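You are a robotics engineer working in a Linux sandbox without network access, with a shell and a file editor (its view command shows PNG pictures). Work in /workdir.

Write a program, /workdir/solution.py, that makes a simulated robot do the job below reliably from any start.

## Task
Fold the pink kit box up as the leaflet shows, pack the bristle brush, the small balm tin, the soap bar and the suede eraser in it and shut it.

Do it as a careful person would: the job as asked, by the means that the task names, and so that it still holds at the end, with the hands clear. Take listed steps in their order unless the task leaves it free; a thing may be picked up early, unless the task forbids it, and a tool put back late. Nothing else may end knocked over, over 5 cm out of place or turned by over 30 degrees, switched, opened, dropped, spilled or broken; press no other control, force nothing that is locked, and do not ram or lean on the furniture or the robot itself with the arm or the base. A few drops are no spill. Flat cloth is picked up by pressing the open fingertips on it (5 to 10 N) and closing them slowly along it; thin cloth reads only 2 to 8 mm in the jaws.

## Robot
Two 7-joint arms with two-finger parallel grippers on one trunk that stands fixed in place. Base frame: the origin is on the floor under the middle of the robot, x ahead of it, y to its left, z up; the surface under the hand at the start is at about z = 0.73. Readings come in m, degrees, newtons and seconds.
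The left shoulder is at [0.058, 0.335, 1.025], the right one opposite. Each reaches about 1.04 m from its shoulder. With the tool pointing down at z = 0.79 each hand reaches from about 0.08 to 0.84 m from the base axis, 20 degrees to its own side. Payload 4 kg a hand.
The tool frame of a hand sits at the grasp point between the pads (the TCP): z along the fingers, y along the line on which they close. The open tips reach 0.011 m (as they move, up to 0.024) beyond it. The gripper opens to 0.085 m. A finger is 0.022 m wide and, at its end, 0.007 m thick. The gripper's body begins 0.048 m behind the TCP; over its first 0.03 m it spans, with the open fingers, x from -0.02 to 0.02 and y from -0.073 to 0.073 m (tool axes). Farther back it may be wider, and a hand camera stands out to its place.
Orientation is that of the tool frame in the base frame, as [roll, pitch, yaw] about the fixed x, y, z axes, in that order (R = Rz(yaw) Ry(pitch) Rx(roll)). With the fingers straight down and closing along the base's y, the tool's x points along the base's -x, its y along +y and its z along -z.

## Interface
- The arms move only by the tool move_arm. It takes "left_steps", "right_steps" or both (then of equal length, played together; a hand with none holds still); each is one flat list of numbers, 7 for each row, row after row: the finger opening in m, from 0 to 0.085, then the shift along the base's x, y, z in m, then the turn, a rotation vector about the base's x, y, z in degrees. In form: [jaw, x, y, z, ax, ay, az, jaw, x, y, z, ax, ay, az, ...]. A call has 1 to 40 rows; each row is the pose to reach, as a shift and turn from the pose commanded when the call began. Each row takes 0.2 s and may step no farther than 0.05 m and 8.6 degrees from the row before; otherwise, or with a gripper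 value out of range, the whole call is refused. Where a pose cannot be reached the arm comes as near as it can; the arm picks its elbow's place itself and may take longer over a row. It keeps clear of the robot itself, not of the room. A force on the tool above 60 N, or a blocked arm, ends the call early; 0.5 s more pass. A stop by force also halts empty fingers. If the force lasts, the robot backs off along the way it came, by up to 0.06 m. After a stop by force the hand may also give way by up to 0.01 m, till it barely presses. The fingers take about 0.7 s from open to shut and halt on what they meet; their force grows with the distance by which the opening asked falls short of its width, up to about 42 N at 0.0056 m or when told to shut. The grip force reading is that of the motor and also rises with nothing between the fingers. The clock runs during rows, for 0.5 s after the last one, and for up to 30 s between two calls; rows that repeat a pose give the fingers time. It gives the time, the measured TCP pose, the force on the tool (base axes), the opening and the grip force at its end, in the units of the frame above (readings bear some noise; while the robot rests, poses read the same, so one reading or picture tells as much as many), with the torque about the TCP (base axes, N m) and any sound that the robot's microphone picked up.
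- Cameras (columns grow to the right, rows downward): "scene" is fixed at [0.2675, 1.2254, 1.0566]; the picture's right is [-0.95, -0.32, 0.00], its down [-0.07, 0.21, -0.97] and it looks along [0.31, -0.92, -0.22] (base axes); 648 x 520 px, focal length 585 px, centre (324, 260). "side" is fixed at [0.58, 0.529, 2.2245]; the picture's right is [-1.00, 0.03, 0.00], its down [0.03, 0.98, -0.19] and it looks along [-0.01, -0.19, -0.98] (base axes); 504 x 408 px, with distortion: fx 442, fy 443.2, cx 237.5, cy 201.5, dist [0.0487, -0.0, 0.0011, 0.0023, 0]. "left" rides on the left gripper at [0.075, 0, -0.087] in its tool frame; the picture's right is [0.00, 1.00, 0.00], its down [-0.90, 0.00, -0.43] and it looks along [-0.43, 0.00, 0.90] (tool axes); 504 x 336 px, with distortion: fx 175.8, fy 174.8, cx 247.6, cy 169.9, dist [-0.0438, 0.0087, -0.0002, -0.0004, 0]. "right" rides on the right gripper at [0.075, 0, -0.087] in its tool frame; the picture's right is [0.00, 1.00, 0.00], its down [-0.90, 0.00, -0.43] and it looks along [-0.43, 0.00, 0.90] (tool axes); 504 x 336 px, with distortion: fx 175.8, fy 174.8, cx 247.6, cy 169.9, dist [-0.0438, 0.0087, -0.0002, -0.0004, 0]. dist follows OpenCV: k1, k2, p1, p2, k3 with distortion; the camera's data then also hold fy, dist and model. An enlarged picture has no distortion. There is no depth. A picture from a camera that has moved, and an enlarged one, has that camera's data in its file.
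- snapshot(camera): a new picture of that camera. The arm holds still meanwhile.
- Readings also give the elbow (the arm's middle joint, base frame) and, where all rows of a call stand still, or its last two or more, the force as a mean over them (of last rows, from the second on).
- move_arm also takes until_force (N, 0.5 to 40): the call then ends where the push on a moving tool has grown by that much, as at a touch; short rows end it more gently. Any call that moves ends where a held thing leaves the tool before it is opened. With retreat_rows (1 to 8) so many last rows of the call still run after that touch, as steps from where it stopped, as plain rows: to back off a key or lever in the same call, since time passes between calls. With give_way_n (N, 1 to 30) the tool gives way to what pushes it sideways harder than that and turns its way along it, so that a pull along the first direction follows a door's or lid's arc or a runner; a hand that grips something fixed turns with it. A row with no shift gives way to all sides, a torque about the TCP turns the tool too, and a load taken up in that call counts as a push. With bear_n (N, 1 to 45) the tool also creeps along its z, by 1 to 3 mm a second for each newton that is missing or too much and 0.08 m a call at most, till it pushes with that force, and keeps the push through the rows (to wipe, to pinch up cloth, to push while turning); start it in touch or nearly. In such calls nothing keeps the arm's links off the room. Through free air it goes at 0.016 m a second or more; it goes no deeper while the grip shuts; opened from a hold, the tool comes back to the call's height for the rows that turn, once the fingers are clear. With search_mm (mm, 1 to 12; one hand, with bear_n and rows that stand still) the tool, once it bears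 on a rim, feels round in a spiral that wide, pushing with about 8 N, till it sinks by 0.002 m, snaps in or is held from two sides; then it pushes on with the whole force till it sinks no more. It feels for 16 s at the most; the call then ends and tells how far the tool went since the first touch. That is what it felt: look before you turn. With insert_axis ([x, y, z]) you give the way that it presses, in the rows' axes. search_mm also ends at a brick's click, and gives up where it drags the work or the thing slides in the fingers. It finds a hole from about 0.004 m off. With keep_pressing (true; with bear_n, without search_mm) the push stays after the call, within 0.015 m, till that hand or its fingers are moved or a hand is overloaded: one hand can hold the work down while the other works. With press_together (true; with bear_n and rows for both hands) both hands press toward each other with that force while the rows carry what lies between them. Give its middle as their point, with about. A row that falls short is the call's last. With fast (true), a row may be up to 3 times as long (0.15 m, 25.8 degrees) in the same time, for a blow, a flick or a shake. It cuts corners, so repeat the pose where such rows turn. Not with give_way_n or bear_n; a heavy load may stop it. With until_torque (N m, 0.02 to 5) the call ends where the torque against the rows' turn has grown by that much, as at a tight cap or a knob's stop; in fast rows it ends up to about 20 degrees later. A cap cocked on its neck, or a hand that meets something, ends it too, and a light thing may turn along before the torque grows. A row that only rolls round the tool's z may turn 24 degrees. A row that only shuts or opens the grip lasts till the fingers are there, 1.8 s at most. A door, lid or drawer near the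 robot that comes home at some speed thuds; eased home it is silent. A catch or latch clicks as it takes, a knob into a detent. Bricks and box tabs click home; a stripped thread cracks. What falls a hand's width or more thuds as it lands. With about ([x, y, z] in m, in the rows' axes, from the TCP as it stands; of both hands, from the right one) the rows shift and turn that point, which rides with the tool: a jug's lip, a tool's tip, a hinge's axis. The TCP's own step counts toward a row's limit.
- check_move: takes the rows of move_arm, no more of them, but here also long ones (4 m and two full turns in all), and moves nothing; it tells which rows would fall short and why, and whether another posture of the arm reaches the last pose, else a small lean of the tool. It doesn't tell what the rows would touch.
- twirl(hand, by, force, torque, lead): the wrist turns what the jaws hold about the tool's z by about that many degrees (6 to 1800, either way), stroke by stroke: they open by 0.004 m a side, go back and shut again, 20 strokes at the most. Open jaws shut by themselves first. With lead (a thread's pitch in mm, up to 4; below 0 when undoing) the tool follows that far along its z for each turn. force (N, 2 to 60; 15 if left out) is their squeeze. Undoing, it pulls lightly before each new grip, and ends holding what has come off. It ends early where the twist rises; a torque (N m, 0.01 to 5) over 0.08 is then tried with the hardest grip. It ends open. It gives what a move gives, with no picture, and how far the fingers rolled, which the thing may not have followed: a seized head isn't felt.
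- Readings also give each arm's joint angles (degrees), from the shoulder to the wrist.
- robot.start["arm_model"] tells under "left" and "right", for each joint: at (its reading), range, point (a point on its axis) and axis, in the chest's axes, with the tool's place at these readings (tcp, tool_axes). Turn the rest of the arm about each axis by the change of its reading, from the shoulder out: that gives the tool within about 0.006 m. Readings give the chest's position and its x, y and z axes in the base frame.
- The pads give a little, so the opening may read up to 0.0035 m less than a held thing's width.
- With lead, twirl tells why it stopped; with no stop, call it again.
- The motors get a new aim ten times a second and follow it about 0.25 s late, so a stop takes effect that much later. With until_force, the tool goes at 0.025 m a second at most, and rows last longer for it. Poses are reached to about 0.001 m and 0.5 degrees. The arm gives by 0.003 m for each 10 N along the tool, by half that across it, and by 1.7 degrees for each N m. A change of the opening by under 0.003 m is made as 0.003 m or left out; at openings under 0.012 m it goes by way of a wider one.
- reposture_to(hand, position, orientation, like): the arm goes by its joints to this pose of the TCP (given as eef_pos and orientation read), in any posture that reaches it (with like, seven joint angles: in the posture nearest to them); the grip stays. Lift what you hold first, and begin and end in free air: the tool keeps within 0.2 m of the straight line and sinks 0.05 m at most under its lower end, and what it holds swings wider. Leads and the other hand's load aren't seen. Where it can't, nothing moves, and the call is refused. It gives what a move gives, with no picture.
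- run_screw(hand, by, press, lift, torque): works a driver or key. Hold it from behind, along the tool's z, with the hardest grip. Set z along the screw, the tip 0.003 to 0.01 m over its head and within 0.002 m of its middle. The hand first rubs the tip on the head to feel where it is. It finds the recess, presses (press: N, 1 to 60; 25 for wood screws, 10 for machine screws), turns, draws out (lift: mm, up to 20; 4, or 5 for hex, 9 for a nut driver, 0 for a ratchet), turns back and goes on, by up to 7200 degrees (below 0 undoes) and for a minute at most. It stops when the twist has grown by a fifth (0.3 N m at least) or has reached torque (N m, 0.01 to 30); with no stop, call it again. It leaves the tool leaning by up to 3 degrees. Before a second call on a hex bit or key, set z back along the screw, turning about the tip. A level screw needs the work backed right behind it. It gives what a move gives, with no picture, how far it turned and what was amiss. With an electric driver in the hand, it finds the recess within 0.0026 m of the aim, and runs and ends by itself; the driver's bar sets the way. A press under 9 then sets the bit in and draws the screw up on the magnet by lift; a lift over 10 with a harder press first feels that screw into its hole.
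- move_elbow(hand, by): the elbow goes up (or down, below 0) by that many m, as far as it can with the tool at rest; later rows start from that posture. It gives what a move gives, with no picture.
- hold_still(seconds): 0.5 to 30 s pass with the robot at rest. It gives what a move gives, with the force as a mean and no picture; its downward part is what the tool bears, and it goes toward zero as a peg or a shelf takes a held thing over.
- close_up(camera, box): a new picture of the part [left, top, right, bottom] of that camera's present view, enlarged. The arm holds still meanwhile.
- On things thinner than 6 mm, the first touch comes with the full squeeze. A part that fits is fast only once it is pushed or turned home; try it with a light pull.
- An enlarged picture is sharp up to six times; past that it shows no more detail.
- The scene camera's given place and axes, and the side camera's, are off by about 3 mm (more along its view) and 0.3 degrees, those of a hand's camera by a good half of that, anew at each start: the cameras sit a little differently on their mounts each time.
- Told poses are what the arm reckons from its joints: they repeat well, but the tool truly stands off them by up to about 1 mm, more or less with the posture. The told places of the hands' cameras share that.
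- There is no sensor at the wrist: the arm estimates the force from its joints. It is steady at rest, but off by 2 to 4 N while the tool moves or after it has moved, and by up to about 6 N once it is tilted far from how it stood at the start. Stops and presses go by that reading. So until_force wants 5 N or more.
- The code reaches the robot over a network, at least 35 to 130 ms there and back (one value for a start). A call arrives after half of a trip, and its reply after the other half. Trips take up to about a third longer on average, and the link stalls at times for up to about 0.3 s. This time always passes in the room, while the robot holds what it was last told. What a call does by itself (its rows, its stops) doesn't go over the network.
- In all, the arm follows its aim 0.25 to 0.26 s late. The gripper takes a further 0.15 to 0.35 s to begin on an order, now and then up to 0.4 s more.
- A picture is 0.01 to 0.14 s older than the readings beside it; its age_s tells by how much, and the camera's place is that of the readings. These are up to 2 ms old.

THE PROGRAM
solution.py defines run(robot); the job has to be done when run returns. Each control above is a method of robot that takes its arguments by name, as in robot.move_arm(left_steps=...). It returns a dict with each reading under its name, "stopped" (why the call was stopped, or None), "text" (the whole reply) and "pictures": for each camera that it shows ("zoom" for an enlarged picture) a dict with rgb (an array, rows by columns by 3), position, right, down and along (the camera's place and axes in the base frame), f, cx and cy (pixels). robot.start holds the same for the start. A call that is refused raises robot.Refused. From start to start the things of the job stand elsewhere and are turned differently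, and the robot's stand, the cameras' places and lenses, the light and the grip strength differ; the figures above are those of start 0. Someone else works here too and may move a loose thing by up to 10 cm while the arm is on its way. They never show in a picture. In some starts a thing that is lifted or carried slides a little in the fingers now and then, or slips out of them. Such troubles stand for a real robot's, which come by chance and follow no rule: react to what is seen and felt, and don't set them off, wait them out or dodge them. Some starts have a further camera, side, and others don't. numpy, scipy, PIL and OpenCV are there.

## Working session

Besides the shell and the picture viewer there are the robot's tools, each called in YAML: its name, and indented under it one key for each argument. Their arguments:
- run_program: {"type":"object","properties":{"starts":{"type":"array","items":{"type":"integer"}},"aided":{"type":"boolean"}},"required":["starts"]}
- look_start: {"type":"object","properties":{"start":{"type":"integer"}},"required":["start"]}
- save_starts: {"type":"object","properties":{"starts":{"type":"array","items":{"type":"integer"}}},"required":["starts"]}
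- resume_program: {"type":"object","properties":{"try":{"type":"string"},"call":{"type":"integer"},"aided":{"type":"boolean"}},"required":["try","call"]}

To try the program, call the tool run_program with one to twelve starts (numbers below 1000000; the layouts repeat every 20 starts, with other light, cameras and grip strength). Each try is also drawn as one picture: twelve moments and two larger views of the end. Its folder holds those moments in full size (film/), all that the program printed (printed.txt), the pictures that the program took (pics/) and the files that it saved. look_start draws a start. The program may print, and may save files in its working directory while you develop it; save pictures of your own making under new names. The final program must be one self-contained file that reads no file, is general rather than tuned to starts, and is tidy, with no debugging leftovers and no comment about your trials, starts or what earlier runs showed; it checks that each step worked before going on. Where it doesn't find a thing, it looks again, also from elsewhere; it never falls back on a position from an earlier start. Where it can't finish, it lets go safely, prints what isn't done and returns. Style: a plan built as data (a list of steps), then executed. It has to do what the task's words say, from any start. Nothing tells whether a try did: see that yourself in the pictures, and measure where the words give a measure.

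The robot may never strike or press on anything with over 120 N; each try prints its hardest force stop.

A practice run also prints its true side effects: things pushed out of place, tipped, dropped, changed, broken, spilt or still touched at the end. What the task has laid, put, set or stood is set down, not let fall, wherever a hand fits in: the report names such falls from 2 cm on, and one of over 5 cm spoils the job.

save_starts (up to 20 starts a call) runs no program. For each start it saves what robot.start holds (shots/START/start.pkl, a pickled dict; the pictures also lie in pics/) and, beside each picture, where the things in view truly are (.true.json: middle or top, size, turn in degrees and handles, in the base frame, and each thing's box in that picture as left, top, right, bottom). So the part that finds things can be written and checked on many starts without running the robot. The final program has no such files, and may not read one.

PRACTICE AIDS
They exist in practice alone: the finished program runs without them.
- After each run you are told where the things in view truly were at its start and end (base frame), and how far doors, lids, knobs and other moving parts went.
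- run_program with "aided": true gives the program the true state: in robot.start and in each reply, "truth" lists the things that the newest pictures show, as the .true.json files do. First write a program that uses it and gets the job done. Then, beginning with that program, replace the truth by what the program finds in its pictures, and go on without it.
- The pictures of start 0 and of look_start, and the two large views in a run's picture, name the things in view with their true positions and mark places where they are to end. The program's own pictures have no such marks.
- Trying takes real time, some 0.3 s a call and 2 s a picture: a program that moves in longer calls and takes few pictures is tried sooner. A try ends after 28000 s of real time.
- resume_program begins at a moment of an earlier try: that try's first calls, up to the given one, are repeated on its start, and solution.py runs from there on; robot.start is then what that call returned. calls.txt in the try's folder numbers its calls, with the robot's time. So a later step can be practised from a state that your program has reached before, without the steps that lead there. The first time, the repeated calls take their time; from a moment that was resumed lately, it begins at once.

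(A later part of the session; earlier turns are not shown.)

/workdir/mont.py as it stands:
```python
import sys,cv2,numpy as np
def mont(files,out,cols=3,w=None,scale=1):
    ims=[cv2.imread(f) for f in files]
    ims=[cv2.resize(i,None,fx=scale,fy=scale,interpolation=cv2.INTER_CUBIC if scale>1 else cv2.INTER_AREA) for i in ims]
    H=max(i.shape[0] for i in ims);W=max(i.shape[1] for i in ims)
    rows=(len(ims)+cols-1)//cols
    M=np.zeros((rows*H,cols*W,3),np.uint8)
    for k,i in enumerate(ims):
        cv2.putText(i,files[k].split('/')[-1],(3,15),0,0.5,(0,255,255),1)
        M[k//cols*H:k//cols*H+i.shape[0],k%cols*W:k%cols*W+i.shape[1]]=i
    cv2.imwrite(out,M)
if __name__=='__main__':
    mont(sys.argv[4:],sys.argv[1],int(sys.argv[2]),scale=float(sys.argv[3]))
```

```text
truly, parts that move: pink kit box back wall turns from 90 (shut) to 0 (open) degrees: -0 at the start, -1.9 to 90.6 on the way, 90.3 at the end; pink kit box left side turns from 90 (shut) to 0 (open) degrees: 0 at the start, 0 to 136.4 on the way, 89.6 at the end; pink kit box left back ear turns from 90 (shut) to 0 (open) degrees: 0 at the start, -3.3 to 172 on the way, 91.7 at the end; pink kit box front wall turns from 90 (shut) to 0 (open) degrees: -0 at the start, -0 to 90.7 on the way, 89.4 at the end; pink kit box right side turns from 90 (shut) to 0 (open) degrees: 0 at the start, 0 to 136.5 on the way, 89.6 at the end; pink kit box right back ear turns from 90 (shut) to 0 (open) degrees: 0 at the start, -3.5 to 172 on the way, 91.7 at the end; pink kit box wall top turns from 90 (shut) to 0 (open) degrees: -0 at the start, -0 to 87.4 on the way, 86 at the end; pink kit box left front ear turns from 90 (shut) to 0 (open) degrees: -0 at the start, -3.3 to 171.8 on the way, 89.6 at the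 end
The box is folded, packed and shut.

start 313: the program ran to its end; ended at 678 s after 367 calls; force stops 0; side effects: none; picture: runs/110_start313/film.png
truly, at the start (base frame, m): pink kit box middle [0.452, 0.161, 0.731], turned -92.0 degrees; bristle brush middle [0.505, -0.16, 0.749], turned -90.0 degrees; pink kit box inside top [0.454, 0.161, 0.733], turned -92.0 degrees; small balm tin middle [0.43, -0.095, 0.748], turned -90.0 degrees; soap bar middle [0.425, -0.188, 0.748], turned -86.0 degrees; suede eraser middle [0.352, -0.13, 0.747], turned -95.0 degrees; goods board middle [0.43, -0.14, 0.734], turned -90.0 degrees; pink kit box front wall middle [0.351, 0.164, 0.731], turned to -0.0 degrees (shut 90.0, open 0.0); pink kit box right side middle [0.449, 0.045, 0.731], turned to 0.0 degrees (shut 90.0, open 0.0); pink kit box wall top middle [0.323, 0.165, 0.731], turned to -0.0 degrees (shut 90.0, open 0.0); pink kit box back wall middle [0.553, 0.159, 0.731], turned to -0.0 degrees (shut 90.0, open 0.0); pink kit box right front ear middle [0.347, 0.048, 0.731], turned to -0.0 degrees (shut 90.0, open 0.0); pink kit box left side middle [0.455, 0.277, 0.731], turned to 0.0 degrees (shut 90.0, open 0.0); pink kit box inner wall middle [0.296, 0.166, 0.731], turned to 0.0 degrees (shut 90.0, open 0.0); pink kit box right back ear middle [0.55, 0.043, 0.731], turned to 0.0 degrees (shut 90.0, open 0.0); pink kit box left front ear middle [0.353, 0.28, 0.731], turned to -0.0 degrees (shut 90.0, open 0.0)
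truly, at the end (base frame, m): pink kit box middle [0.372, 0.167, 0.731], turned -91.0 degrees; bristle brush middle [0.404, 0.2, 0.743], turned -91.0 degrees; pink kit box inside top [0.373, 0.167, 0.733], turned -91.0 degrees; small balm tin middle [0.35, 0.203, 0.742], turned -91.0 degrees; soap bar middle [0.35, 0.127, 0.742], turned -91.0 degrees; suede eraser middle [0.403, 0.121, 0.741], turned -91.0 degrees; pink kit box left lid wing middle [0.376, 0.254, 0.758], turned to 87.8 degrees (shut 90.0, open 0.0); pink kit box left back ear middle [0.446, 0.229, 0.756], turned to 89.7 degrees (shut 90.0, open 0.0); pink kit box right lid wing middle [0.372, 0.079, 0.758], turned to 87.8 degrees (shut 90.0, open 0.0); pink kit box right back ear middle [0.443, 0.101, 0.756], turned to 89.7 degrees (shut 90.0, open 0.0); pink kit box left side middle [0.374, 0.258, 0.756], turned to 89.5 degrees (shut 90.0, open 0.0); pink kit box right side middle [0.369, 0.075, 0.756], turned to 89.5 degrees (shut 90.0, open 0.0); pink kit box lid middle [0.376, 0.167, 0.777], turned to 92.4 degrees (shut 90.0, open 0.0); pink kit box back wall middle [0.448, 0.165, 0.756], turned to 90.2 degrees (shut 90.0, open 0.0); pink kit box wall top middle [0.298, 0.168, 0.78], turned to 91.6 degrees (shut 90.0, open 0.0); pink kit box left front ear middle [0.3, 0.231, 0.756], turned to 89.6 degrees (shut 90.0, open 0.0)
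truly, parts that move: pink kit box front wall turns from 90 (shut) to 0 (open) degrees: -0 at the start, -0 to 90.6 on the way, 89.4 at the end; pink kit box right side turns from 90 (shut) to 0 (open) degrees: 0 at the start, 0 to 137.5 on the way, 89.5 at the end; pink kit box wall top turns from 90 (shut) to 0 (open) degrees: -0 at the start, -0.1 to 98.1 on the way, 91.6 at the end; pink kit box back wall turns from 90 (shut) to 0 (open) degrees: -0 at the start, -1.9 to 90.6 on the way, 90.2 at the end; pink kit box right front ear turns from 90 (shut) to 0 (open) degrees: -0 at the start, -5.3 to 172 on the way, 89.6 at the end; pink kit box left side turns from 90 (shut) to 0 (open) degrees: 0 at the start, 0 to 136.7 on the way, 89.5 at the end; pink kit box inner wall turns from 90 (shut) to 0 (open) degrees: 0 at the start, -0.2 to 108.7 on the way, 87.6 at the end; pink kit box right back ear turns from 90 (shut) to 0 (open) degrees: 0 at the start, -5.3 to 172 on the way, 89.7 at the end
lift the front wall: the front wall stands at -1 degrees
The box is folded, packed and shut.

start 314: the program ran to its end; ended at 453 s after 211 calls; force stops 0; side effects: none; picture: runs/110_start314/film.png
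truly, at the start (base frame, m): pink kit box middle [0.458, 0.115, 0.731], turned -85.0 degrees; bristle brush middle [0.505, -0.21, 0.749], turned -90.0 degrees; pink kit box inside top [0.459, 0.116, 0.733], turned -85.0 degrees; small balm tin middle [0.43, -0.145, 0.748], turned -90.0 degrees; soap bar middle [0.425, -0.238, 0.748], turned -86.0 degrees; suede eraser middle [0.352, -0.18, 0.747], turned -95.0 degrees; goods board middle [0.43, -0.19, 0.734], turned -90.0 degrees; pink kit box back wall middle [0.559, 0.124, 0.731], turned to -0.0 degrees (shut 90.0, open 0.0); pink kit box right back ear middle [0.568, 0.008, 0.731], turned to 0.0 degrees (shut 90.0, open 0.0); pink kit box right side middle [0.467, 0.0, 0.731], turned to 0.0 degrees (shut 90.0, open 0.0); pink kit box lid middle [0.654, 0.132, 0.731], turned to 0.0 degrees (shut 90.0, open 0.0); pink kit box left back ear middle [0.548, 0.239, 0.731], turned to 0.0 degrees (shut 90.0, open 0.0); pink kit box right lid wing middle [0.666, 0.027, 0.731], turned to 0.0 degrees (shut 90.0, open 0.0); pink kit box left side middle [0.448, 0.231, 0.731], turned to 0.0 degrees (shut 90.0, open 0.0); pink kit box front wall middle [0.357, 0.107, 0.731], turned to -0.0 degrees (shut 90.0, open 0.0); pink kit box left lid wing middle [0.649, 0.237, 0.731], turned to 0.0 degrees (shut 90.0, open 0.0)
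truly, at the end (base frame, m): pink kit box middle [0.541, 0.148, 0.732], turned -83.0 degrees; bristle brush middle [0.505, -0.21, 0.749], turned -90.0 degrees; pink kit box inside top [0.543, 0.148, 0.734], turned -83.0 degrees; small balm tin middle [0.43, -0.145, 0.748], turned -90.0 degrees; soap bar middle [0.425, -0.238, 0.748], turned -86.0 degrees; suede eraser middle [0.352, -0.18, 0.747], turned -95.0 degrees; pink kit box left back ear middle [0.612, 0.233, 0.764], turned to 72.6 degrees (shut 90.0, open 0.0); pink kit box right back ear middle [0.633, 0.084, 0.763], turned to 69.1 degrees (shut 90.0, open 0.0); pink kit box left side middle [0.528, 0.247, 0.756], turned to 70.7 degrees (shut 90.0, open 0.0); pink kit box right side middle [0.554, 0.049, 0.755], turned to 70.3 degrees (shut 90.0, open 0.0); pink kit box left front ear middle [0.459, 0.21, 0.765], turned to 88.9 degrees (shut 90.0, open 0.0); pink kit box right front ear middle [0.477, 0.067, 0.765], turned to 88.4 degrees (shut 90.0, open 0.0); pink kit box back wall middle [0.642, 0.161, 0.732], turned to 0.5 degrees (shut 90.0, open 0.0); pink kit box inner wall middle [0.42, 0.132, 0.795], turned to 28.2 degrees (shut 90.0, open 0.0); pink kit box wall top middle [0.429, 0.133, 0.77], turned to 1.3 degrees (shut 90.0, open 0.0); pink kit box right lid wing middle [0.753, 0.069, 0.733], turned to 0.0 degrees (shut 90.0, open 0.0)
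truly, parts that move: pink kit box back wall turns from 90 (shut) to 0 (open) degrees: -0 at the start, -2.3 to 2.3 on the way, 0.5 at the end; pink kit box right back ear turns from 90 (shut) to 0 (open) degrees: 0 at the start, -3.8 to 172 on the way, 69.1 at the end; pink kit box right side turns from 90 (shut) to 0 (open) degrees: 0 at the start, 0 to 136.8 on the way, 70.3 at the end; pink kit box lid turns from 90 (shut) to 0 (open) degrees: 0 at the start, -0.3 to 0.5 on the way, 0.3 at the end; pink kit box left back ear turns from 90 (shut) to 0 (open) degrees: 0 at the start, -4.4 to 172 on the way, 72.6 at the end; pink kit box right lid wing turns from 90 (shut) to 0 (open) degrees: 0 at the start, 0 to 0 on the way, 0 at the end; pink kit box left side turns from 90 (shut) to 0 (open) degrees: 0 at the start, 0 to 137.1 on the way, 70.7 at the end; pink kit box front wall turns from 90 (shut) to 0 (open) degrees: -0 at the start, -0.1 to 91.3 on the way, 45.4 at the end
roll the front wall over the ears and lock it: the front wall did not fold flat round the ears
roll the front wall over the ears and lock it: the front wall stands at 48 degrees, the wall top stands at 12 degrees, the inner wall stands at 43 degrees, the left side stands at 71 degrees, the right side stands at 72 degrees
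roll the front wall over the ears and lock it: its tabs did not click home
roll the front wall over the ears and lock it: the front wall stands at 45 degrees, the wall top stands at -1 degrees, the inner wall stands at 29 degrees, the left side stands at 70 degrees, the right side stands at 64 degrees
roll the front wall over the ears and lock it: the left fingers slipped off the back ears
roll the front wall over the ears and lock it: the front wall stands at 45 degrees, the wall top stands at 1 degrees, the inner wall stands at 28 degrees, the left side stands at 72 degrees, the right side stands at 70 degrees
roll the front wall over the ears and lock it: the left fingers slipped off the back ears
roll the front wall over the ears and lock it: the front wall stands at 45 degrees, the wall top stands at 3 degrees, the inner wall stands at 25 degrees, the left side stands at 72 degrees, the right side stands at 70 degrees
Stopped: the front wall stands at 45 degrees, the wall top stands at 3 degrees, the inner wall stands at 25 degrees, the left side stands at 72 degrees, the right side stands at 70 degrees. Not done: roll the front wall over the ears and lock it; draw the tray near; tuck the back ears in; lift the lid's far edge; raise the back wall; fold the lid's right wing; fold the lid's left wing; fold the lid's flap; pack the bristle brush; pack the small balm tin; pack the soap bar; pack the suede eraser; lower the lid with its wings inside; shut the lid with its flap tucked in; press the front wall home.

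start 315: the program ran to its end; ended at 681 s after 369 calls; force stops 0; side effects: none; picture: runs/110_start315/film.png
truly, at the start (base frame, m): pink kit box middle [0.439, 0.159, 0.731], turned -92.0 degrees; bristle brush middle [0.505, -0.16, 0.749], turned -90.0 degrees; pink kit box inside top [0.44, 0.159, 0.733], turned -92.0 degrees; small balm tin middle [0.43, -0.095, 0.748], turned -90.0 degrees; soap bar middle [0.425, -0.188, 0.748], turned -86.0 degrees; suede eraser middle [0.352, -0.13, 0.747], turned -95.0 degrees; pink kit box left side middle [0.442, 0.276, 0.731], turned to 0.0 degrees (shut 90.0, open 0.0); pink kit box left back ear middle [0.543, 0.272, 0.731], turned to 0.0 degrees (shut 90.0, open 0.0); pink kit box back wall middle [0.54, 0.156, 0.731], turned to -0.0 degrees (shut 90.0, open 0.0); pink kit box left front ear middle [0.34, 0.279, 0.731], turned to -0.0 degrees (shut 90.0, open 0.0); pink kit box left lid wing middle [0.642, 0.259, 0.731], turned to 0.0 degrees (shut 90.0, open 0.0); goods board middle [0.43, -0.14, 0.734], turned -90.0 degrees; pink kit box front wall middle [0.338, 0.163, 0.731], turned to -0.0 degrees (shut 90.0, open 0.0); pink kit box lid middle [0.636, 0.153, 0.731], turned to 0.0 degrees (shut 90.0, open 0.0); pink kit box wall top middle [0.31, 0.164, 0.731], turned to -0.0 degrees (shut 90.0, open 0.0); pink kit box right side middle [0.435, 0.043, 0.731], turned to 0.0 degrees (shut 90.0, open 0.0)
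truly, at the end (base frame, m): pink kit box middle [0.357, 0.16, 0.731], turned -92.0 degrees; bristle brush middle [0.39, 0.191, 0.743], turned -92.0 degrees; pink kit box inside top [0.359, 0.16, 0.733], turned -92.0 degrees; small balm tin middle [0.336, 0.199, 0.742], turned -90.0 degrees; soap bar middle [0.336, 0.122, 0.742], turned -90.0 degrees; suede eraser middle [0.389, 0.113, 0.741], turned -92.0 degrees; pink kit box left lid wing middle [0.362, 0.248, 0.758], turned to 87.8 degrees (shut 90.0, open 0.0); pink kit box right lid wing middle [0.357, 0.072, 0.758], turned to 87.8 degrees (shut 90.0, open 0.0); pink kit box left back ear middle [0.432, 0.222, 0.756], turned to 89.8 degrees (shut 90.0, open 0.0); pink kit box right back ear middle [0.428, 0.094, 0.756], turned to 89.8 degrees (shut 90.0, open 0.0); pink kit box left side middle [0.359, 0.252, 0.756], turned to 89.5 degrees (shut 90.0, open 0.0); pink kit box right side middle [0.354, 0.068, 0.756], turned to 89.5 degrees (shut 90.0, open 0.0); pink kit box lid middle [0.362, 0.16, 0.777], turned to 92.4 degrees (shut 90.0, open 0.0); pink kit box back wall middle [0.433, 0.158, 0.756], turned to 90.2 degrees (shut 90.0, open 0.0); pink kit box wall top middle [0.283, 0.162, 0.781], turned to 86.6 degrees (shut 90.0, open 0.0); pink kit box left front ear middle [0.285, 0.225, 0.756], turned to 89.6 degrees (shut 90.0, open 0.0)
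truly, parts that move: pink kit box left side turns from 90 (shut) to 0 (open) degrees: 0 at the start, 0 to 136.9 on the way, 89.5 at the end; pink kit box left back ear turns from 90 (shut) to 0 (open) degrees: 0 at the start, -4.2 to 172 on the way, 89.8 at the end; pink kit box back wall turns from 90 (shut) to 0 (open) degrees: -0 at the start, -1.2 to 90.5 on the way, 90.2 at the end; pink kit box left front ear turns from 90 (shut) to 0 (open) degrees: -0 at the start, -4.2 to 172 on the way, 89.6 at the end; pink kit box left lid wing turns from 90 (shut) to 0 (open) degrees: 0 at the start, 0 to 94.5 on the way, 87.8 at the end; pink kit box front wall turns from 90 (shut) to 0 (open) degrees: -0 at the start, -0.1 to 90.7 on the way, 89.4 at the end; pink kit box lid turns from 90 (shut) to 0 (open) degrees: 0 at the start, 0 to 92.4 on the way, 92.4 at the end; pink kit box wall top turns from 90 (shut) to 0 (open) degrees: -0 at the start, -0 to 88.1 on the way, 86.6 at the end
lift the lid's far edge: the flap stands at 0 degrees
pack the soap bar: the soap bar is not in the fingers
The box is folded, packed and shut.

start 316: the program ran to its end; ended at 752 s after 393 calls; force stops 0; side effects: none; picture: runs/110_start316/film.png
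truly, at the start (base frame, m): pink kit box middle [0.435, 0.155, 0.731], turned -90.0 degrees; bristle brush middle [0.505, -0.16, 0.749], turned -90.0 degrees; pink kit box inside top [0.437, 0.155, 0.733], turned -90.0 degrees; small balm tin middle [0.43, -0.095, 0.748], turned -90.0 degrees; soap bar middle [0.425, -0.188, 0.748], turned -86.0 degrees; suede eraser middle [0.352, -0.13, 0.747], turned -95.0 degrees; pink kit box left back ear middle [0.536, 0.271, 0.731], turned to 0.0 degrees (shut 90.0, open 0.0); pink kit box left lid wing middle [0.636, 0.261, 0.731], turned to 0.0 degrees (shut 90.0, open 0.0); pink kit box back wall middle [0.537, 0.155, 0.731], turned to -0.0 degrees (shut 90.0, open 0.0); pink kit box left side middle [0.435, 0.271, 0.731], turned to 0.0 degrees (shut 90.0, open 0.0); pink kit box lid middle [0.633, 0.155, 0.731], turned to 0.0 degrees (shut 90.0, open 0.0); pink kit box lid flap middle [0.724, 0.155, 0.731], turned to 0.0 degrees (shut 90.0, open 0.0); goods board middle [0.43, -0.14, 0.734], turned -90.0 degrees; pink kit box left front ear middle [0.333, 0.271, 0.731], turned to -0.0 degrees (shut 90.0, open 0.0); pink kit box right lid wing middle [0.636, 0.049, 0.731], turned to 0.0 degrees (shut 90.0, open 0.0); pink kit box right back ear middle [0.536, 0.039, 0.731], turned to 0.0 degrees (shut 90.0, open 0.0)
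truly, at the end (base frame, m): pink kit box middle [0.355, 0.154, 0.731], turned -90.0 degrees; bristle brush middle [0.386, 0.186, 0.743], turned -91.0 degrees; pink kit box inside top [0.357, 0.154, 0.733], turned -90.0 degrees; small balm tin middle [0.332, 0.19, 0.742], turned -91.0 degrees; soap bar middle [0.334, 0.112, 0.742], turned -90.0 degrees; suede eraser middle [0.387, 0.109, 0.741], turned -90.0 degrees; pink kit box left lid wing middle [0.359, 0.241, 0.758], turned to 87.8 degrees (shut 90.0, open 0.0); pink kit box right lid wing middle [0.358, 0.066, 0.758], turned to 87.8 degrees (shut 90.0, open 0.0); pink kit box left back ear middle [0.429, 0.217, 0.756], turned to 89.5 degrees (shut 90.0, open 0.0); pink kit box right back ear middle [0.428, 0.089, 0.756], turned to 89.5 degrees (shut 90.0, open 0.0); pink kit box left side middle [0.356, 0.245, 0.756], turned to 89.5 degrees (shut 90.0, open 0.0); pink kit box right side middle [0.354, 0.062, 0.756], turned to 89.5 degrees (shut 90.0, open 0.0); pink kit box lid middle [0.361, 0.154, 0.777], turned to 93.4 degrees (shut 90.0, open 0.0); pink kit box back wall middle [0.432, 0.153, 0.756], turned to 89.3 degrees (shut 90.0, open 0.0); pink kit box wall top middle [0.282, 0.154, 0.781], turned to 82.2 degrees (shut 90.0, open 0.0); pink kit box left front ear middle [0.282, 0.217, 0.756], turned to 89.6 degrees (shut 90.0, open 0.0)
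truly, parts that move: pink kit box left back ear turns from 90 (shut) to 0 (open) degrees: 0 at the start, -4.5 to 172 on the way, 89.5 at the end; pink kit box left lid wing turns from 90 (shut) to 0 (open) degrees: 0 at the start, 0 to 94.7 on the way, 87.8 at the end; pink kit box back wall turns from 90 (shut) to 0 (open) degrees: -0 at the start, -1.8 to 90.6 on the way, 89.3 at the end; pink kit box left side turns from 90 (shut) to 0 (open) degrees: 0 at the start, 0 to 137.1 on the way, 89.5 at the end; pink kit box lid turns from 90 (shut) to 0 (open) degrees: 0 at the start, 0 to 93.4 on the way, 93.4 at the end; pink kit box lid flap turns from 90 (shut) to 0 (open) degrees: 0 at the start, -13.8 to 172 on the way, 90.5 at the end; pink kit box left front ear turns from 90 (shut) to 0 (open) degrees: -0 at the start, -4.5 to 171.5 on the way, 89.6 at the end; pink kit box right lid wing turns from 90 (shut) to 0 (open) degrees: 0 at the start, 0 to 94.3 on the way, 87.8 at the end
shut the lid with its flap tucked in: the lid stands at 8 degrees, the flap stands at 58 degrees
shut the lid with its flap tucked in: the lid stands at 8 degrees, the flap stands at 58 degrees
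shut the lid with its flap tucked in: the lid stands at 9 degrees, the flap stands at 52 degrees
shut the lid with its flap tucked in: the lid stands at 10 degrees, the flap stands at 48 degrees
Stopped: the lid stands at 10 degrees, the flap stands at 48 degrees. Not done: shut the lid with its flap tucked in; press the front wall home.

start 317: the program ran to its end; ended at 648 s after 339 calls; force stops 0; side effects: none; picture: runs/110_start317/film.png
truly, at the start (base frame, m): pink kit box middle [0.435, 0.155, 0.731], turned -90.0 degrees; bristle brush middle [0.505, -0.16, 0.749], turned -90.0 degrees; pink kit box inside top [0.437, 0.155, 0.733], turned -90.0 degrees; small balm tin middle [0.43, -0.095, 0.748], turned -90.0 degrees; soap bar middle [0.425, -0.188, 0.748], turned -86.0 degrees; suede eraser middle [0.352, -0.13, 0.747], turned -95.0 degrees; pink kit box back wall middle [0.537, 0.155, 0.731], turned to -0.0 degrees (shut 90.0, open 0.0); pink kit box lid middle [0.633, 0.155, 0.731], turned to 0.0 degrees (shut 90.0, open 0.0); pink kit box right back ear middle [0.536, 0.039, 0.731], turned to 0.0 degrees (shut 90.0, open 0.0); pink kit box left back ear middle [0.536, 0.271, 0.731], turned to 0.0 degrees (shut 90.0, open 0.0); pink kit box right side middle [0.435, 0.039, 0.731], turned to 0.0 degrees (shut 90.0, open 0.0); pink kit box right lid wing middle [0.636, 0.05, 0.731], turned to 0.0 degrees (shut 90.0, open 0.0); pink kit box left side middle [0.435, 0.271, 0.731], turned to 0.0 degrees (shut 90.0, open 0.0); pink kit box left lid wing middle [0.636, 0.261, 0.731], turned to 0.0 degrees (shut 90.0, open 0.0); goods board middle [0.43, -0.14, 0.734], turned -90.0 degrees; pink kit box front wall middle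 [0.334, 0.155, 0.731], turned to -0.0 degrees (shut 90.0, open 0.0)
truly, at the end (base frame, m): pink kit box middle [0.36, 0.152, 0.731], turned -90.0 degrees; bristle brush middle [0.389, 0.185, 0.743], turned -90.0 degrees; pink kit box inside top [0.362, 0.152, 0.733], turned -90.0 degrees; small balm tin middle [0.335, 0.189, 0.742], turned -92.0 degrees; soap bar middle [0.337, 0.112, 0.742], turned -90.0 degrees; suede eraser middle [0.391, 0.106, 0.741], turned -90.0 degrees; pink kit box right lid wing middle [0.363, 0.064, 0.758], turned to 87.8 degrees (shut 90.0, open 0.0); pink kit box right back ear middle [0.433, 0.088, 0.756], turned to 90.0 degrees (shut 90.0, open 0.0); pink kit box left lid wing middle [0.363, 0.24, 0.758], turned to 87.8 degrees (shut 90.0, open 0.0); pink kit box left back ear middle [0.433, 0.216, 0.756], turned to 90.0 degrees (shut 90.0, open 0.0); pink kit box right side middle [0.36, 0.06, 0.756], turned to 89.5 degrees (shut 90.0, open 0.0); pink kit box left side middle [0.36, 0.244, 0.756], turned to 89.5 degrees (shut 90.0, open 0.0); pink kit box lid middle [0.365, 0.152, 0.777], turned to 92.7 degrees (shut 90.0, open 0.0); pink kit box back wall middle [0.437, 0.152, 0.756], turned to 89.9 degrees (shut 90.0, open 0.0); pink kit box wall top middle [0.286, 0.152, 0.781], turned to 87.0 degrees (shut 90.0, open 0.0); pink kit box left front ear middle [0.287, 0.215, 0.756], turned to 89.6 degrees (shut 90.0, open 0.0)
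truly, parts that move: pink kit box back wall turns from 90 (shut) to 0 (open) degrees: -0 at the start, -2.8 to 90.6 on the way, 89.9 at the end; pink kit box lid turns from 90 (shut) to 0 (open) degrees: 0 at the start, 0 to 92.7 on the way, 92.7 at the end; pink kit box right back ear turns from 90 (shut) to 0 (open) degrees: 0 at the start, -3.7 to 172 on the way, 90 at the end; pink kit box left back ear turns from 90 (shut) to 0 (open) degrees: 0 at the start, -4.5 to 172 on the way, 90 at the end; pink kit box right side turns from 90 (shut) to 0 (open) degrees: 0 at the start, 0 to 136.6 on the way, 89.5 at the end; pink kit box right lid wing turns from 90 (shut) to 0 (open) degrees: 0 at the start, 0 to 94.9 on the way, 87.8 at the end; pink kit box left side turns from 90 (shut) to 0 (open) degrees: 0 at the start, 0 to 137.1 on the way, 89.5 at the end; pink kit box left lid wing turns from 90 (shut) to 0 (open) degrees: 0 at the start, 0 to 96.1 on the way, 87.8 at the end
The box is folded, packed and shut.

start 318: the program ran to its end; ended at 665 s after 355 calls; force stops 0; side effects: none; picture: runs/110_start318/film.png
truly, at the start (base frame, m): pink kit box middle [0.456, 0.162, 0.731], turned -94.0 degrees; bristle brush middle [0.505, -0.16, 0.749], turned -90.0 degrees; pink kit box inside top [0.457, 0.162, 0.733], turned -94.0 degrees; small balm tin middle [0.43, -0.095, 0.748], turned -90.0 degrees; soap bar middle [0.425, -0.188, 0.748], turned -86.0 degrees; suede eraser middle [0.352, -0.13, 0.747], turned -95.0 degrees; pink kit box back wall middle [0.557, 0.155, 0.731], turned to -0.0 degrees (shut 90.0, open 0.0); goods board middle [0.43, -0.14, 0.734], turned -90.0 degrees; pink kit box left side middle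 [0.464, 0.278, 0.731], turned to 0.0 degrees (shut 90.0, open 0.0); pink kit box left back ear middle [0.564, 0.27, 0.731], turned to 0.0 degrees (shut 90.0, open 0.0); pink kit box lid middle [0.652, 0.148, 0.731], turned to 0.0 degrees (shut 90.0, open 0.0); pink kit box front wall middle [0.355, 0.169, 0.731], turned to -0.0 degrees (shut 90.0, open 0.0); pink kit box right side middle [0.447, 0.046, 0.731], turned to 0.0 degrees (shut 90.0, open 0.0); pink kit box right back ear middle [0.548, 0.039, 0.731], turned to 0.0 degrees (shut 90.0, open 0.0); pink kit box left lid wing middle [0.663, 0.253, 0.731], turned to 0.0 degrees (shut 90.0, open 0.0); pink kit box left front ear middle [0.362, 0.285, 0.731], turned to -0.0 degrees (shut 90.0, open 0.0)
truly, at the end (base frame, m): pink kit box middle [0.373, 0.166, 0.731], turned -94.0 degrees; bristle brush middle [0.406, 0.195, 0.743], turned -95.0 degrees; pink kit box inside top [0.375, 0.166, 0.733], turned -94.0 degrees; small balm tin middle [0.353, 0.205, 0.742], turned -86.0 degrees; soap bar middle [0.349, 0.13, 0.742], turned -95.0 degrees; suede eraser middle [0.4, 0.117, 0.741], turned -95.0 degrees; pink kit box left lid wing middle [0.382, 0.253, 0.758], turned to 87.8 degrees (shut 90.0, open 0.0); pink kit box left back ear middle [0.451, 0.224, 0.756], turned to 89.8 degrees (shut 90.0, open 0.0); pink kit box right lid wing middle [0.368, 0.078, 0.758], turned to 87.8 degrees (shut 90.0, open 0.0); pink kit box left side middle [0.38, 0.257, 0.756], turned to 89.5 degrees (shut 90.0, open 0.0); pink kit box right side middle [0.366, 0.074, 0.756], turned to 89.5 degrees (shut 90.0, open 0.0); pink kit box lid middle [0.378, 0.165, 0.777], turned to 92.3 degrees (shut 90.0, open 0.0); pink kit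 box back wall middle [0.449, 0.16, 0.756], turned to 90.3 degrees (shut 90.0, open 0.0); pink kit box wall top middle [0.3, 0.172, 0.781], turned to 87.1 degrees (shut 90.0, open 0.0); pink kit box left front ear middle [0.305, 0.234, 0.756], turned to 89.6 degrees (shut 90.0, open 0.0); pink kit box inner wall middle [0.303, 0.171, 0.757], turned to 92.0 degrees (shut 90.0, open 0.0)
truly, parts that move: pink kit box back wall turns from 90 (shut) to 0 (open) degrees: -0 at the start, -3.1 to 90.6 on the way, 90.3 at the end; pink kit box left side turns from 90 (shut) to 0 (open) degrees: 0 at the start, 0 to 137.7 on the way, 89.5 at the end; pink kit box left back ear turns from 90 (shut) to 0 (open) degrees: 0 at the start, -5.5 to 172 on the way, 89.8 at the end; pink kit box lid turns from 90 (shut) to 0 (open) degrees: 0 at the start, 0 to 92.3 on the way, 92.3 at the end; pink kit box front wall turns from 90 (shut) to 0 (open) degrees: -0 at the start, -0.1 to 90.7 on the way, 89.4 at the end; pink kit box right side turns from 90 (shut) to 0 (open) degrees: 0 at the start, 0 to 137.3 on the way, 89.5 at the end; pink kit box right back ear turns from 90 (shut) to 0 (open) degrees: 0 at the start, -4.8 to 172 on the way, 89.8 at the end; pink kit box left lid wing turns from 90 (shut) to 0 (open) degrees: 0 at the start, 0 to 96.2 on the way, 87.8 at the end
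pack the bristle brush: the bristle brush is not in its place
The box is folded, packed and shut.

start 319: the program ran to its end; ended at 654 s after 349 calls; force stops 0; side effects: none; picture: runs/110_start319/film.png
truly, at the start (base frame, m): pink kit box middle [0.435, 0.155, 0.731], turned -90.0 degrees; bristle brush middle [0.505, -0.16, 0.749], turned -90.0 degrees; pink kit box inside top [0.437, 0.155, 0.733], turned -90.0 degrees; small balm tin middle [0.43, -0.095, 0.748], turned -90.0 degrees; soap bar middle [0.425, -0.188, 0.748], turned -86.0 degrees; suede eraser middle [0.352, -0.13, 0.747], turned -95.0 degrees; pink kit box back wall middle [0.537, 0.155, 0.731], turned to -0.0 degrees (shut 90.0, open 0.0); pink kit box lid middle [0.633, 0.155, 0.731], turned to 0.0 degrees (shut 90.0, open 0.0); pink kit box right back ear middle [0.536, 0.039, 0.731], turned to 0.0 degrees (shut 90.0, open 0.0); pink kit box left back ear middle [0.536, 0.271, 0.731], turned to 0.0 degrees (shut 90.0, open 0.0); pink kit box right side middle [0.435, 0.039, 0.731], turned to 0.0 degrees (shut 90.0, open 0.0); pink kit box left side middle [0.435, 0.271, 0.731], turned to 0.0 degrees (shut 90.0, open 0.0); pink kit box right lid wing middle [0.636, 0.05, 0.731], turned to 0.0 degrees (shut 90.0, open 0.0); pink kit box left lid wing middle [0.636, 0.261, 0.731], turned to 0.0 degrees (shut 90.0, open 0.0); pink kit box front wall middle [0.334, 0.155, 0.731], turned to -0.0 degrees (shut 90.0, open 0.0); pink kit box lid flap middle [0.724, 0.155, 0.731], turned to 0.0 degrees (shut 90.0, open 0.0)
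truly, at the end (base frame, m): pink kit box middle [0.35, 0.151, 0.731], turned -90.0 degrees; bristle brush middle [0.38, 0.185, 0.743], turned -90.0 degrees; pink kit box inside top [0.351, 0.151, 0.733], turned -90.0 degrees; small balm tin middle [0.325, 0.188, 0.742], turned -91.0 degrees; soap bar middle [0.329, 0.11, 0.742], turned -90.0 degrees; suede eraser middle [0.382, 0.106, 0.741], turned -90.0 degrees; pink kit box right lid wing middle [0.353, 0.063, 0.758], turned to 87.8 degrees (shut 90.0, open 0.0); pink kit box left lid wing middle [0.353, 0.239, 0.758], turned to 87.8 degrees (shut 90.0, open 0.0); pink kit box right back ear middle [0.423, 0.087, 0.756], turned to 89.6 degrees (shut 90.0, open 0.0); pink kit box left back ear middle [0.423, 0.215, 0.756], turned to 89.6 degrees (shut 90.0, open 0.0); pink kit box right side middle [0.349, 0.059, 0.756], turned to 89.5 degrees (shut 90.0, open 0.0); pink kit box lid middle [0.355, 0.151, 0.777], turned to 93.1 degrees (shut 90.0, open 0.0); pink kit box left side middle [0.35, 0.243, 0.756], turned to 89.5 degrees (shut 90.0, open 0.0); pink kit box back wall middle [0.426, 0.151, 0.756], turned to 89.5 degrees (shut 90.0, open 0.0); pink kit box wall top middle [0.276, 0.151, 0.781], turned to 87.5 degrees (shut 90.0, open 0.0); pink kit box right front ear middle [0.276, 0.089, 0.756], turned to 89.6 degrees (shut 90.0, open 0.0)
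truly, parts that move: pink kit box back wall turns from 90 (shut) to 0 (open) degrees: -0 at the start, -1.5 to 90.5 on the way, 89.5 at the end; pink kit box lid turns from 90 (shut) to 0 (open) degrees: 0 at the start, 0 to 93.2 on the way, 93.1 at the end; pink kit box right back ear turns from 90 (shut) to 0 (open) degrees: 0 at the start, -4.7 to 172 on the way, 89.6 at the end; pink kit box left back ear turns from 90 (shut) to 0 (open) degrees: 0 at the start, -4.5 to 172 on the way, 89.6 at the end; pink kit box right side turns from 90 (shut) to 0 (open) degrees: 0 at the start, 0 to 137.2 on the way, 89.5 at the end; pink kit box left side turns from 90 (shut) to 0 (open) degrees: 0 at the start, 0 to 137.2 on the way, 89.5 at the end; pink kit box right lid wing turns from 90 (shut) to 0 (open) degrees: 0 at the start, 0 to 94.6 on the way, 87.8 at the end; pink kit box left lid wing turns from 90 (shut) to 0 (open) degrees: 0 at the start, 0 to 95.1 on the way, 87.8 at the end
pack the small balm tin: the small balm tin is not in the fingers
The box is folded, packed and shut.

start 320: the program ran to its end; ended at 628 s after 339 calls; force stops 0; side effects: none; picture: runs/110_start320/film.png
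truly, at the start (base frame, m): pink kit box middle [0.499, 0.218, 0.731], turned -90.0 degrees; bristle brush middle [0.555, -0.11, 0.749], turned -90.0 degrees; pink kit box inside top [0.501, 0.218, 0.733], turned -90.0 degrees; small balm tin middle [0.48, -0.045, 0.748], turned -90.0 degrees; soap bar middle [0.475, -0.138, 0.748], turned -86.0 degrees; suede eraser middle [0.402, -0.08, 0.747], turned -95.0 degrees; goods board middle [0.48, -0.09, 0.734], turned -90.0 degrees; pink kit box left side middle [0.5, 0.335, 0.731], turned to 0.0 degrees (shut 90.0, open 0.0); pink kit box front wall middle [0.398, 0.219, 0.731], turned to -0.0 degrees (shut 90.0, open 0.0); pink kit box left front ear middle [0.397, 0.335, 0.731], turned to -0.0 degrees (shut 90.0, open 0.0); pink kit box wall top middle [0.37, 0.219, 0.731], turned to -0.0 degrees (shut 90.0, open 0.0); pink kit box inner wall middle [0.342, 0.219, 0.731], turned to 0.0 degrees (shut 90.0, open 0.0); pink kit box back wall middle [0.6, 0.218, 0.731], turned to -0.0 degrees (shut 90.0, open 0.0); pink kit box left back ear middle [0.6, 0.334, 0.731], turned to 0.0 degrees (shut 90.0, open 0.0); pink kit box right side middle [0.498, 0.102, 0.731], turned to 0.0 degrees (shut 90.0, open 0.0); pink kit box right front ear middle [0.396, 0.103, 0.731], turned to -0.0 degrees (shut 90.0, open 0.0)
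truly, at the end (base frame, m): pink kit box middle [0.419, 0.218, 0.731], turned -90.0 degrees; bristle brush middle [0.451, 0.25, 0.743], turned -91.0 degrees; pink kit box inside top [0.421, 0.218, 0.733], turned -90.0 degrees; small balm tin middle [0.397, 0.257, 0.742], turned -91.0 degrees; soap bar middle [0.398, 0.18, 0.742], turned -91.0 degrees; suede eraser middle [0.451, 0.172, 0.741], turned -90.0 degrees; pink kit box left lid wing middle [0.423, 0.306, 0.758], turned to 87.8 degrees (shut 90.0, open 0.0); pink kit box left back ear middle [0.493, 0.282, 0.756], turned to 89.7 degrees (shut 90.0, open 0.0); pink kit box right lid wing middle [0.421, 0.131, 0.758], turned to 87.8 degrees (shut 90.0, open 0.0); pink kit box right back ear middle [0.492, 0.154, 0.756], turned to 89.7 degrees (shut 90.0, open 0.0); pink kit box left side middle [0.42, 0.31, 0.756], turned to 89.5 degrees (shut 90.0, open 0.0); pink kit box right side middle [0.418, 0.127, 0.756], turned to 89.5 degrees (shut 90.0, open 0.0); pink kit box lid middle [0.424, 0.218, 0.777], turned to 92.8 degrees (shut 90.0, open 0.0); pink kit box back wall middle [0.496, 0.218, 0.756], turned to 89.8 degrees (shut 90.0, open 0.0); pink kit box wall top middle [0.345, 0.219, 0.781], turned to 87.4 degrees (shut 90.0, open 0.0); pink kit box left front ear middle [0.346, 0.281, 0.756], turned to 89.6 degrees (shut 90.0, open 0.0)
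truly, parts that move: pink kit box left side turns from 90 (shut) to 0 (open) degrees: 0 at the start, 0 to 136.7 on the way, 89.5 at the end; pink kit box front wall turns from 90 (shut) to 0 (open) degrees: -0 at the start, -0.1 to 90.7 on the way, 89.4 at the end; pink kit box left front ear turns from 90 (shut) to 0 (open) degrees: -0 at the start, -3.9 to 171.7 on the way, 89.6 at the end; pink kit box wall top turns from 90 (shut) to 0 (open) degrees: -0 at the start, -0 to 88.8 on the way, 87.4 at the end; pink kit box inner wall turns from 90 (shut) to 0 (open) degrees: 0 at the start, 0 to 137.2 on the way, 91.7 at the end; pink kit box back wall turns from 90 (shut) to 0 (open) degrees: -0 at the start, -2.3 to 90.6 on the way, 89.8 at the end; pink kit box left back ear turns from 90 (shut) to 0 (open) degrees: 0 at the start, -3.9 to 172 on the way, 89.7 at the end; pink kit box right side turns from 90 (shut) to 0 (open) degrees: 0 at the start, 0 to 137.6 on the way, 89.5 at the end
The box is folded, packed and shut.

start 322: the program ran to its end; ended at 630 s after 339 calls; force stops 0; side effects: none; picture: runs/110_start322/film.png
truly, at the start (base frame, m): pink kit box middle [0.504, 0.211, 0.731], turned -94.0 degrees; bristle brush middle [0.555, -0.11, 0.749], turned -90.0 degrees; pink kit box inside top [0.505, 0.211, 0.733], turned -94.0 degrees; small balm tin middle [0.48, -0.045, 0.748], turned -90.0 degrees; soap bar middle [0.475, -0.138, 0.748], turned -86.0 degrees; suede eraser middle [0.402, -0.08, 0.747], turned -95.0 degrees; goods board middle [0.48, -0.09, 0.734], turned -90.0 degrees; pink kit box left side middle [0.512, 0.327, 0.731], turned to 0.0 degrees (shut 90.0, open 0.0); pink kit box front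 wall middle [0.403, 0.218, 0.731], turned to -0.0 degrees (shut 90.0, open 0.0); pink kit box left front ear middle [0.41, 0.334, 0.731], turned to -0.0 degrees (shut 90.0, open 0.0); pink kit box wall top middle [0.375, 0.22, 0.731], turned to -0.0 degrees (shut 90.0, open 0.0); pink kit box back wall middle [0.605, 0.204, 0.731], turned to -0.0 degrees (shut 90.0, open 0.0); pink kit box inner wall middle [0.348, 0.222, 0.731], turned to 0.0 degrees (shut 90.0, open 0.0); pink kit box left back ear middle [0.613, 0.319, 0.731], turned to 0.0 degrees (shut 90.0, open 0.0); pink kit box right side middle [0.495, 0.095, 0.731], turned to 0.0 degrees (shut 90.0, open 0.0); pink kit box right front ear middle [0.393, 0.103, 0.731], turned to -0.0 degrees (shut 90.0, open 0.0)
truly, at the end (base frame, m): pink kit box middle [0.421, 0.219, 0.731], turned -94.0 degrees; bristle brush middle [0.454, 0.25, 0.743], turned -94.0 degrees; pink kit box inside top [0.423, 0.218, 0.733], turned -94.0 degrees; small balm tin middle [0.402, 0.256, 0.742], turned -90.0 degrees; soap bar middle [0.399, 0.178, 0.742], turned -94.0 degrees; suede eraser middle [0.45, 0.169, 0.741], turned -94.0 degrees; pink kit box left lid wing middle [0.43, 0.306, 0.758], turned to 87.8 degrees (shut 90.0, open 0.0); pink kit box right lid wing middle [0.418, 0.131, 0.758], turned to 87.8 degrees (shut 90.0, open 0.0); pink kit box left back ear middle [0.499, 0.278, 0.756], turned to 89.8 degrees (shut 90.0, open 0.0); pink kit box right back ear middle [0.49, 0.15, 0.756], turned to 89.8 degrees (shut 90.0, open 0.0); pink kit box left side middle [0.428, 0.31, 0.756], turned to 89.5 degrees (shut 90.0, open 0.0); pink kit box right side middle [0.415, 0.127, 0.756], turned to 89.5 degrees (shut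 90.0, open 0.0); pink kit box lid middle [0.426, 0.218, 0.777], turned to 92.3 degrees (shut 90.0, open 0.0); pink kit box back wall middle [0.498, 0.213, 0.756], turned to 90.3 degrees (shut 90.0, open 0.0); pink kit box wall top middle [0.348, 0.224, 0.781], turned to 86.5 degrees (shut 90.0, open 0.0); pink kit box left front ear middle [0.352, 0.286, 0.756], turned to 89.6 degrees (shut 90.0, open 0.0)
truly, parts that move: pink kit box left side turns from 90 (shut) to 0 (open) degrees: 0 at the start, 0 to 136.6 on the way, 89.5 at the end; pink kit box front wall turns from 90 (shut) to 0 (open) degrees: -0 at the start, -0.1 to 90.7 on the way, 89.4 at the end; pink kit box left front ear turns from 90 (shut) to 0 (open) degrees: -0 at the start, -3.6 to 171.3 on the way, 89.6 at the end; pink kit box wall top turns from 90 (shut) to 0 (open) degrees: -0 at the start, -0 to 88 on the way, 86.5 at the end; pink kit box back wall turns from 90 (shut) to 0 (open) degrees: -0 at the start, -3.1 to 90.6 on the way, 90.3 at the end; pink kit box inner wall turns from 90 (shut) to 0 (open) degrees: 0 at the start, 0 to 137.5 on the way, 92.6 at the end; pink kit box left back ear turns from 90 (shut) to 0 (open) degrees: 0 at the start, -3.6 to 172 on the way, 89.8 at the end; pink kit box right side turns from 90 (shut) to 0 (open) degrees: 0 at the start, 0 to 138.3 on the way, 89.5 at the end
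The box is folded, packed and shut.
```

```bash
cd /workdir && ls runs/110_start316/pics/*.png | xargs -n1 basename | tr '\n' ' '; echo; ls runs/110_start314/pics/*.png | xargs -n1 basename | tr '\n' ' '; cat runs/110_start316/pics/012_left.json | head -c 600; F=($(ls runs/110_start316/pics/*.png | tail -10)); python3 mont.py m316.png 2 1.5 ${F[0]} ${F[1]} ${F[2]} ${F[3]}
```

```text
000_left.png 000_right.png 000_scene.png 000_side.png 004_left.png 005_right.png 008_left.png 009_right.png 011_left.png 012_right.png 030_left.png 031_right.png 050_left.png 051_right.png 073_left.png 074_right.png 096_left.png 097_right.png 116_left.png 117_right.png 144_left.png 145_right.png 151_left.png 152_right.png 169_left.png 170_right.png 187_left.png 188_right.png 203_left.png 204_right.png 225_left.png 226_right.png 248_left.png 249_right.png 265_left.png 266_right.png 268_right.png 270_right.png 272_right.png 281_left.png 282_right.png 284_right.png 286_right.png 288_right.png 297_left.png 298_right.png 300_right.png 303_right.png 305_right.png 307_right.png 316_left.png 317_right.png 320_right.png 322_right.png 324_right.png 332_left.png 333_right.png 335_right.png 356_left.png 357_right.png 376_left.png 377_right.png 397_left.png 398_right.png 418_left.png 419_right.png 438_left.png 439_right.png 
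000_left.png 000_right.png 000_scene.png 000_side.png 004_left.png 005_right.png 008_left.png 009_right.png 011_left.png 012_right.png 031_left.png 032_right.png 051_left.png 052_right.png 073_left.png 074_right.png 095_left.png 096_right.png 115_left.png 116_right.png 136_left.png 137_right.png 139_left.png 140_right.png 224_left.png 225_right.png 234_left.png 235_right.png 244_left.png 245_right.png cat: runs/110_start316/pics/012_left.json: No such file or directory
```

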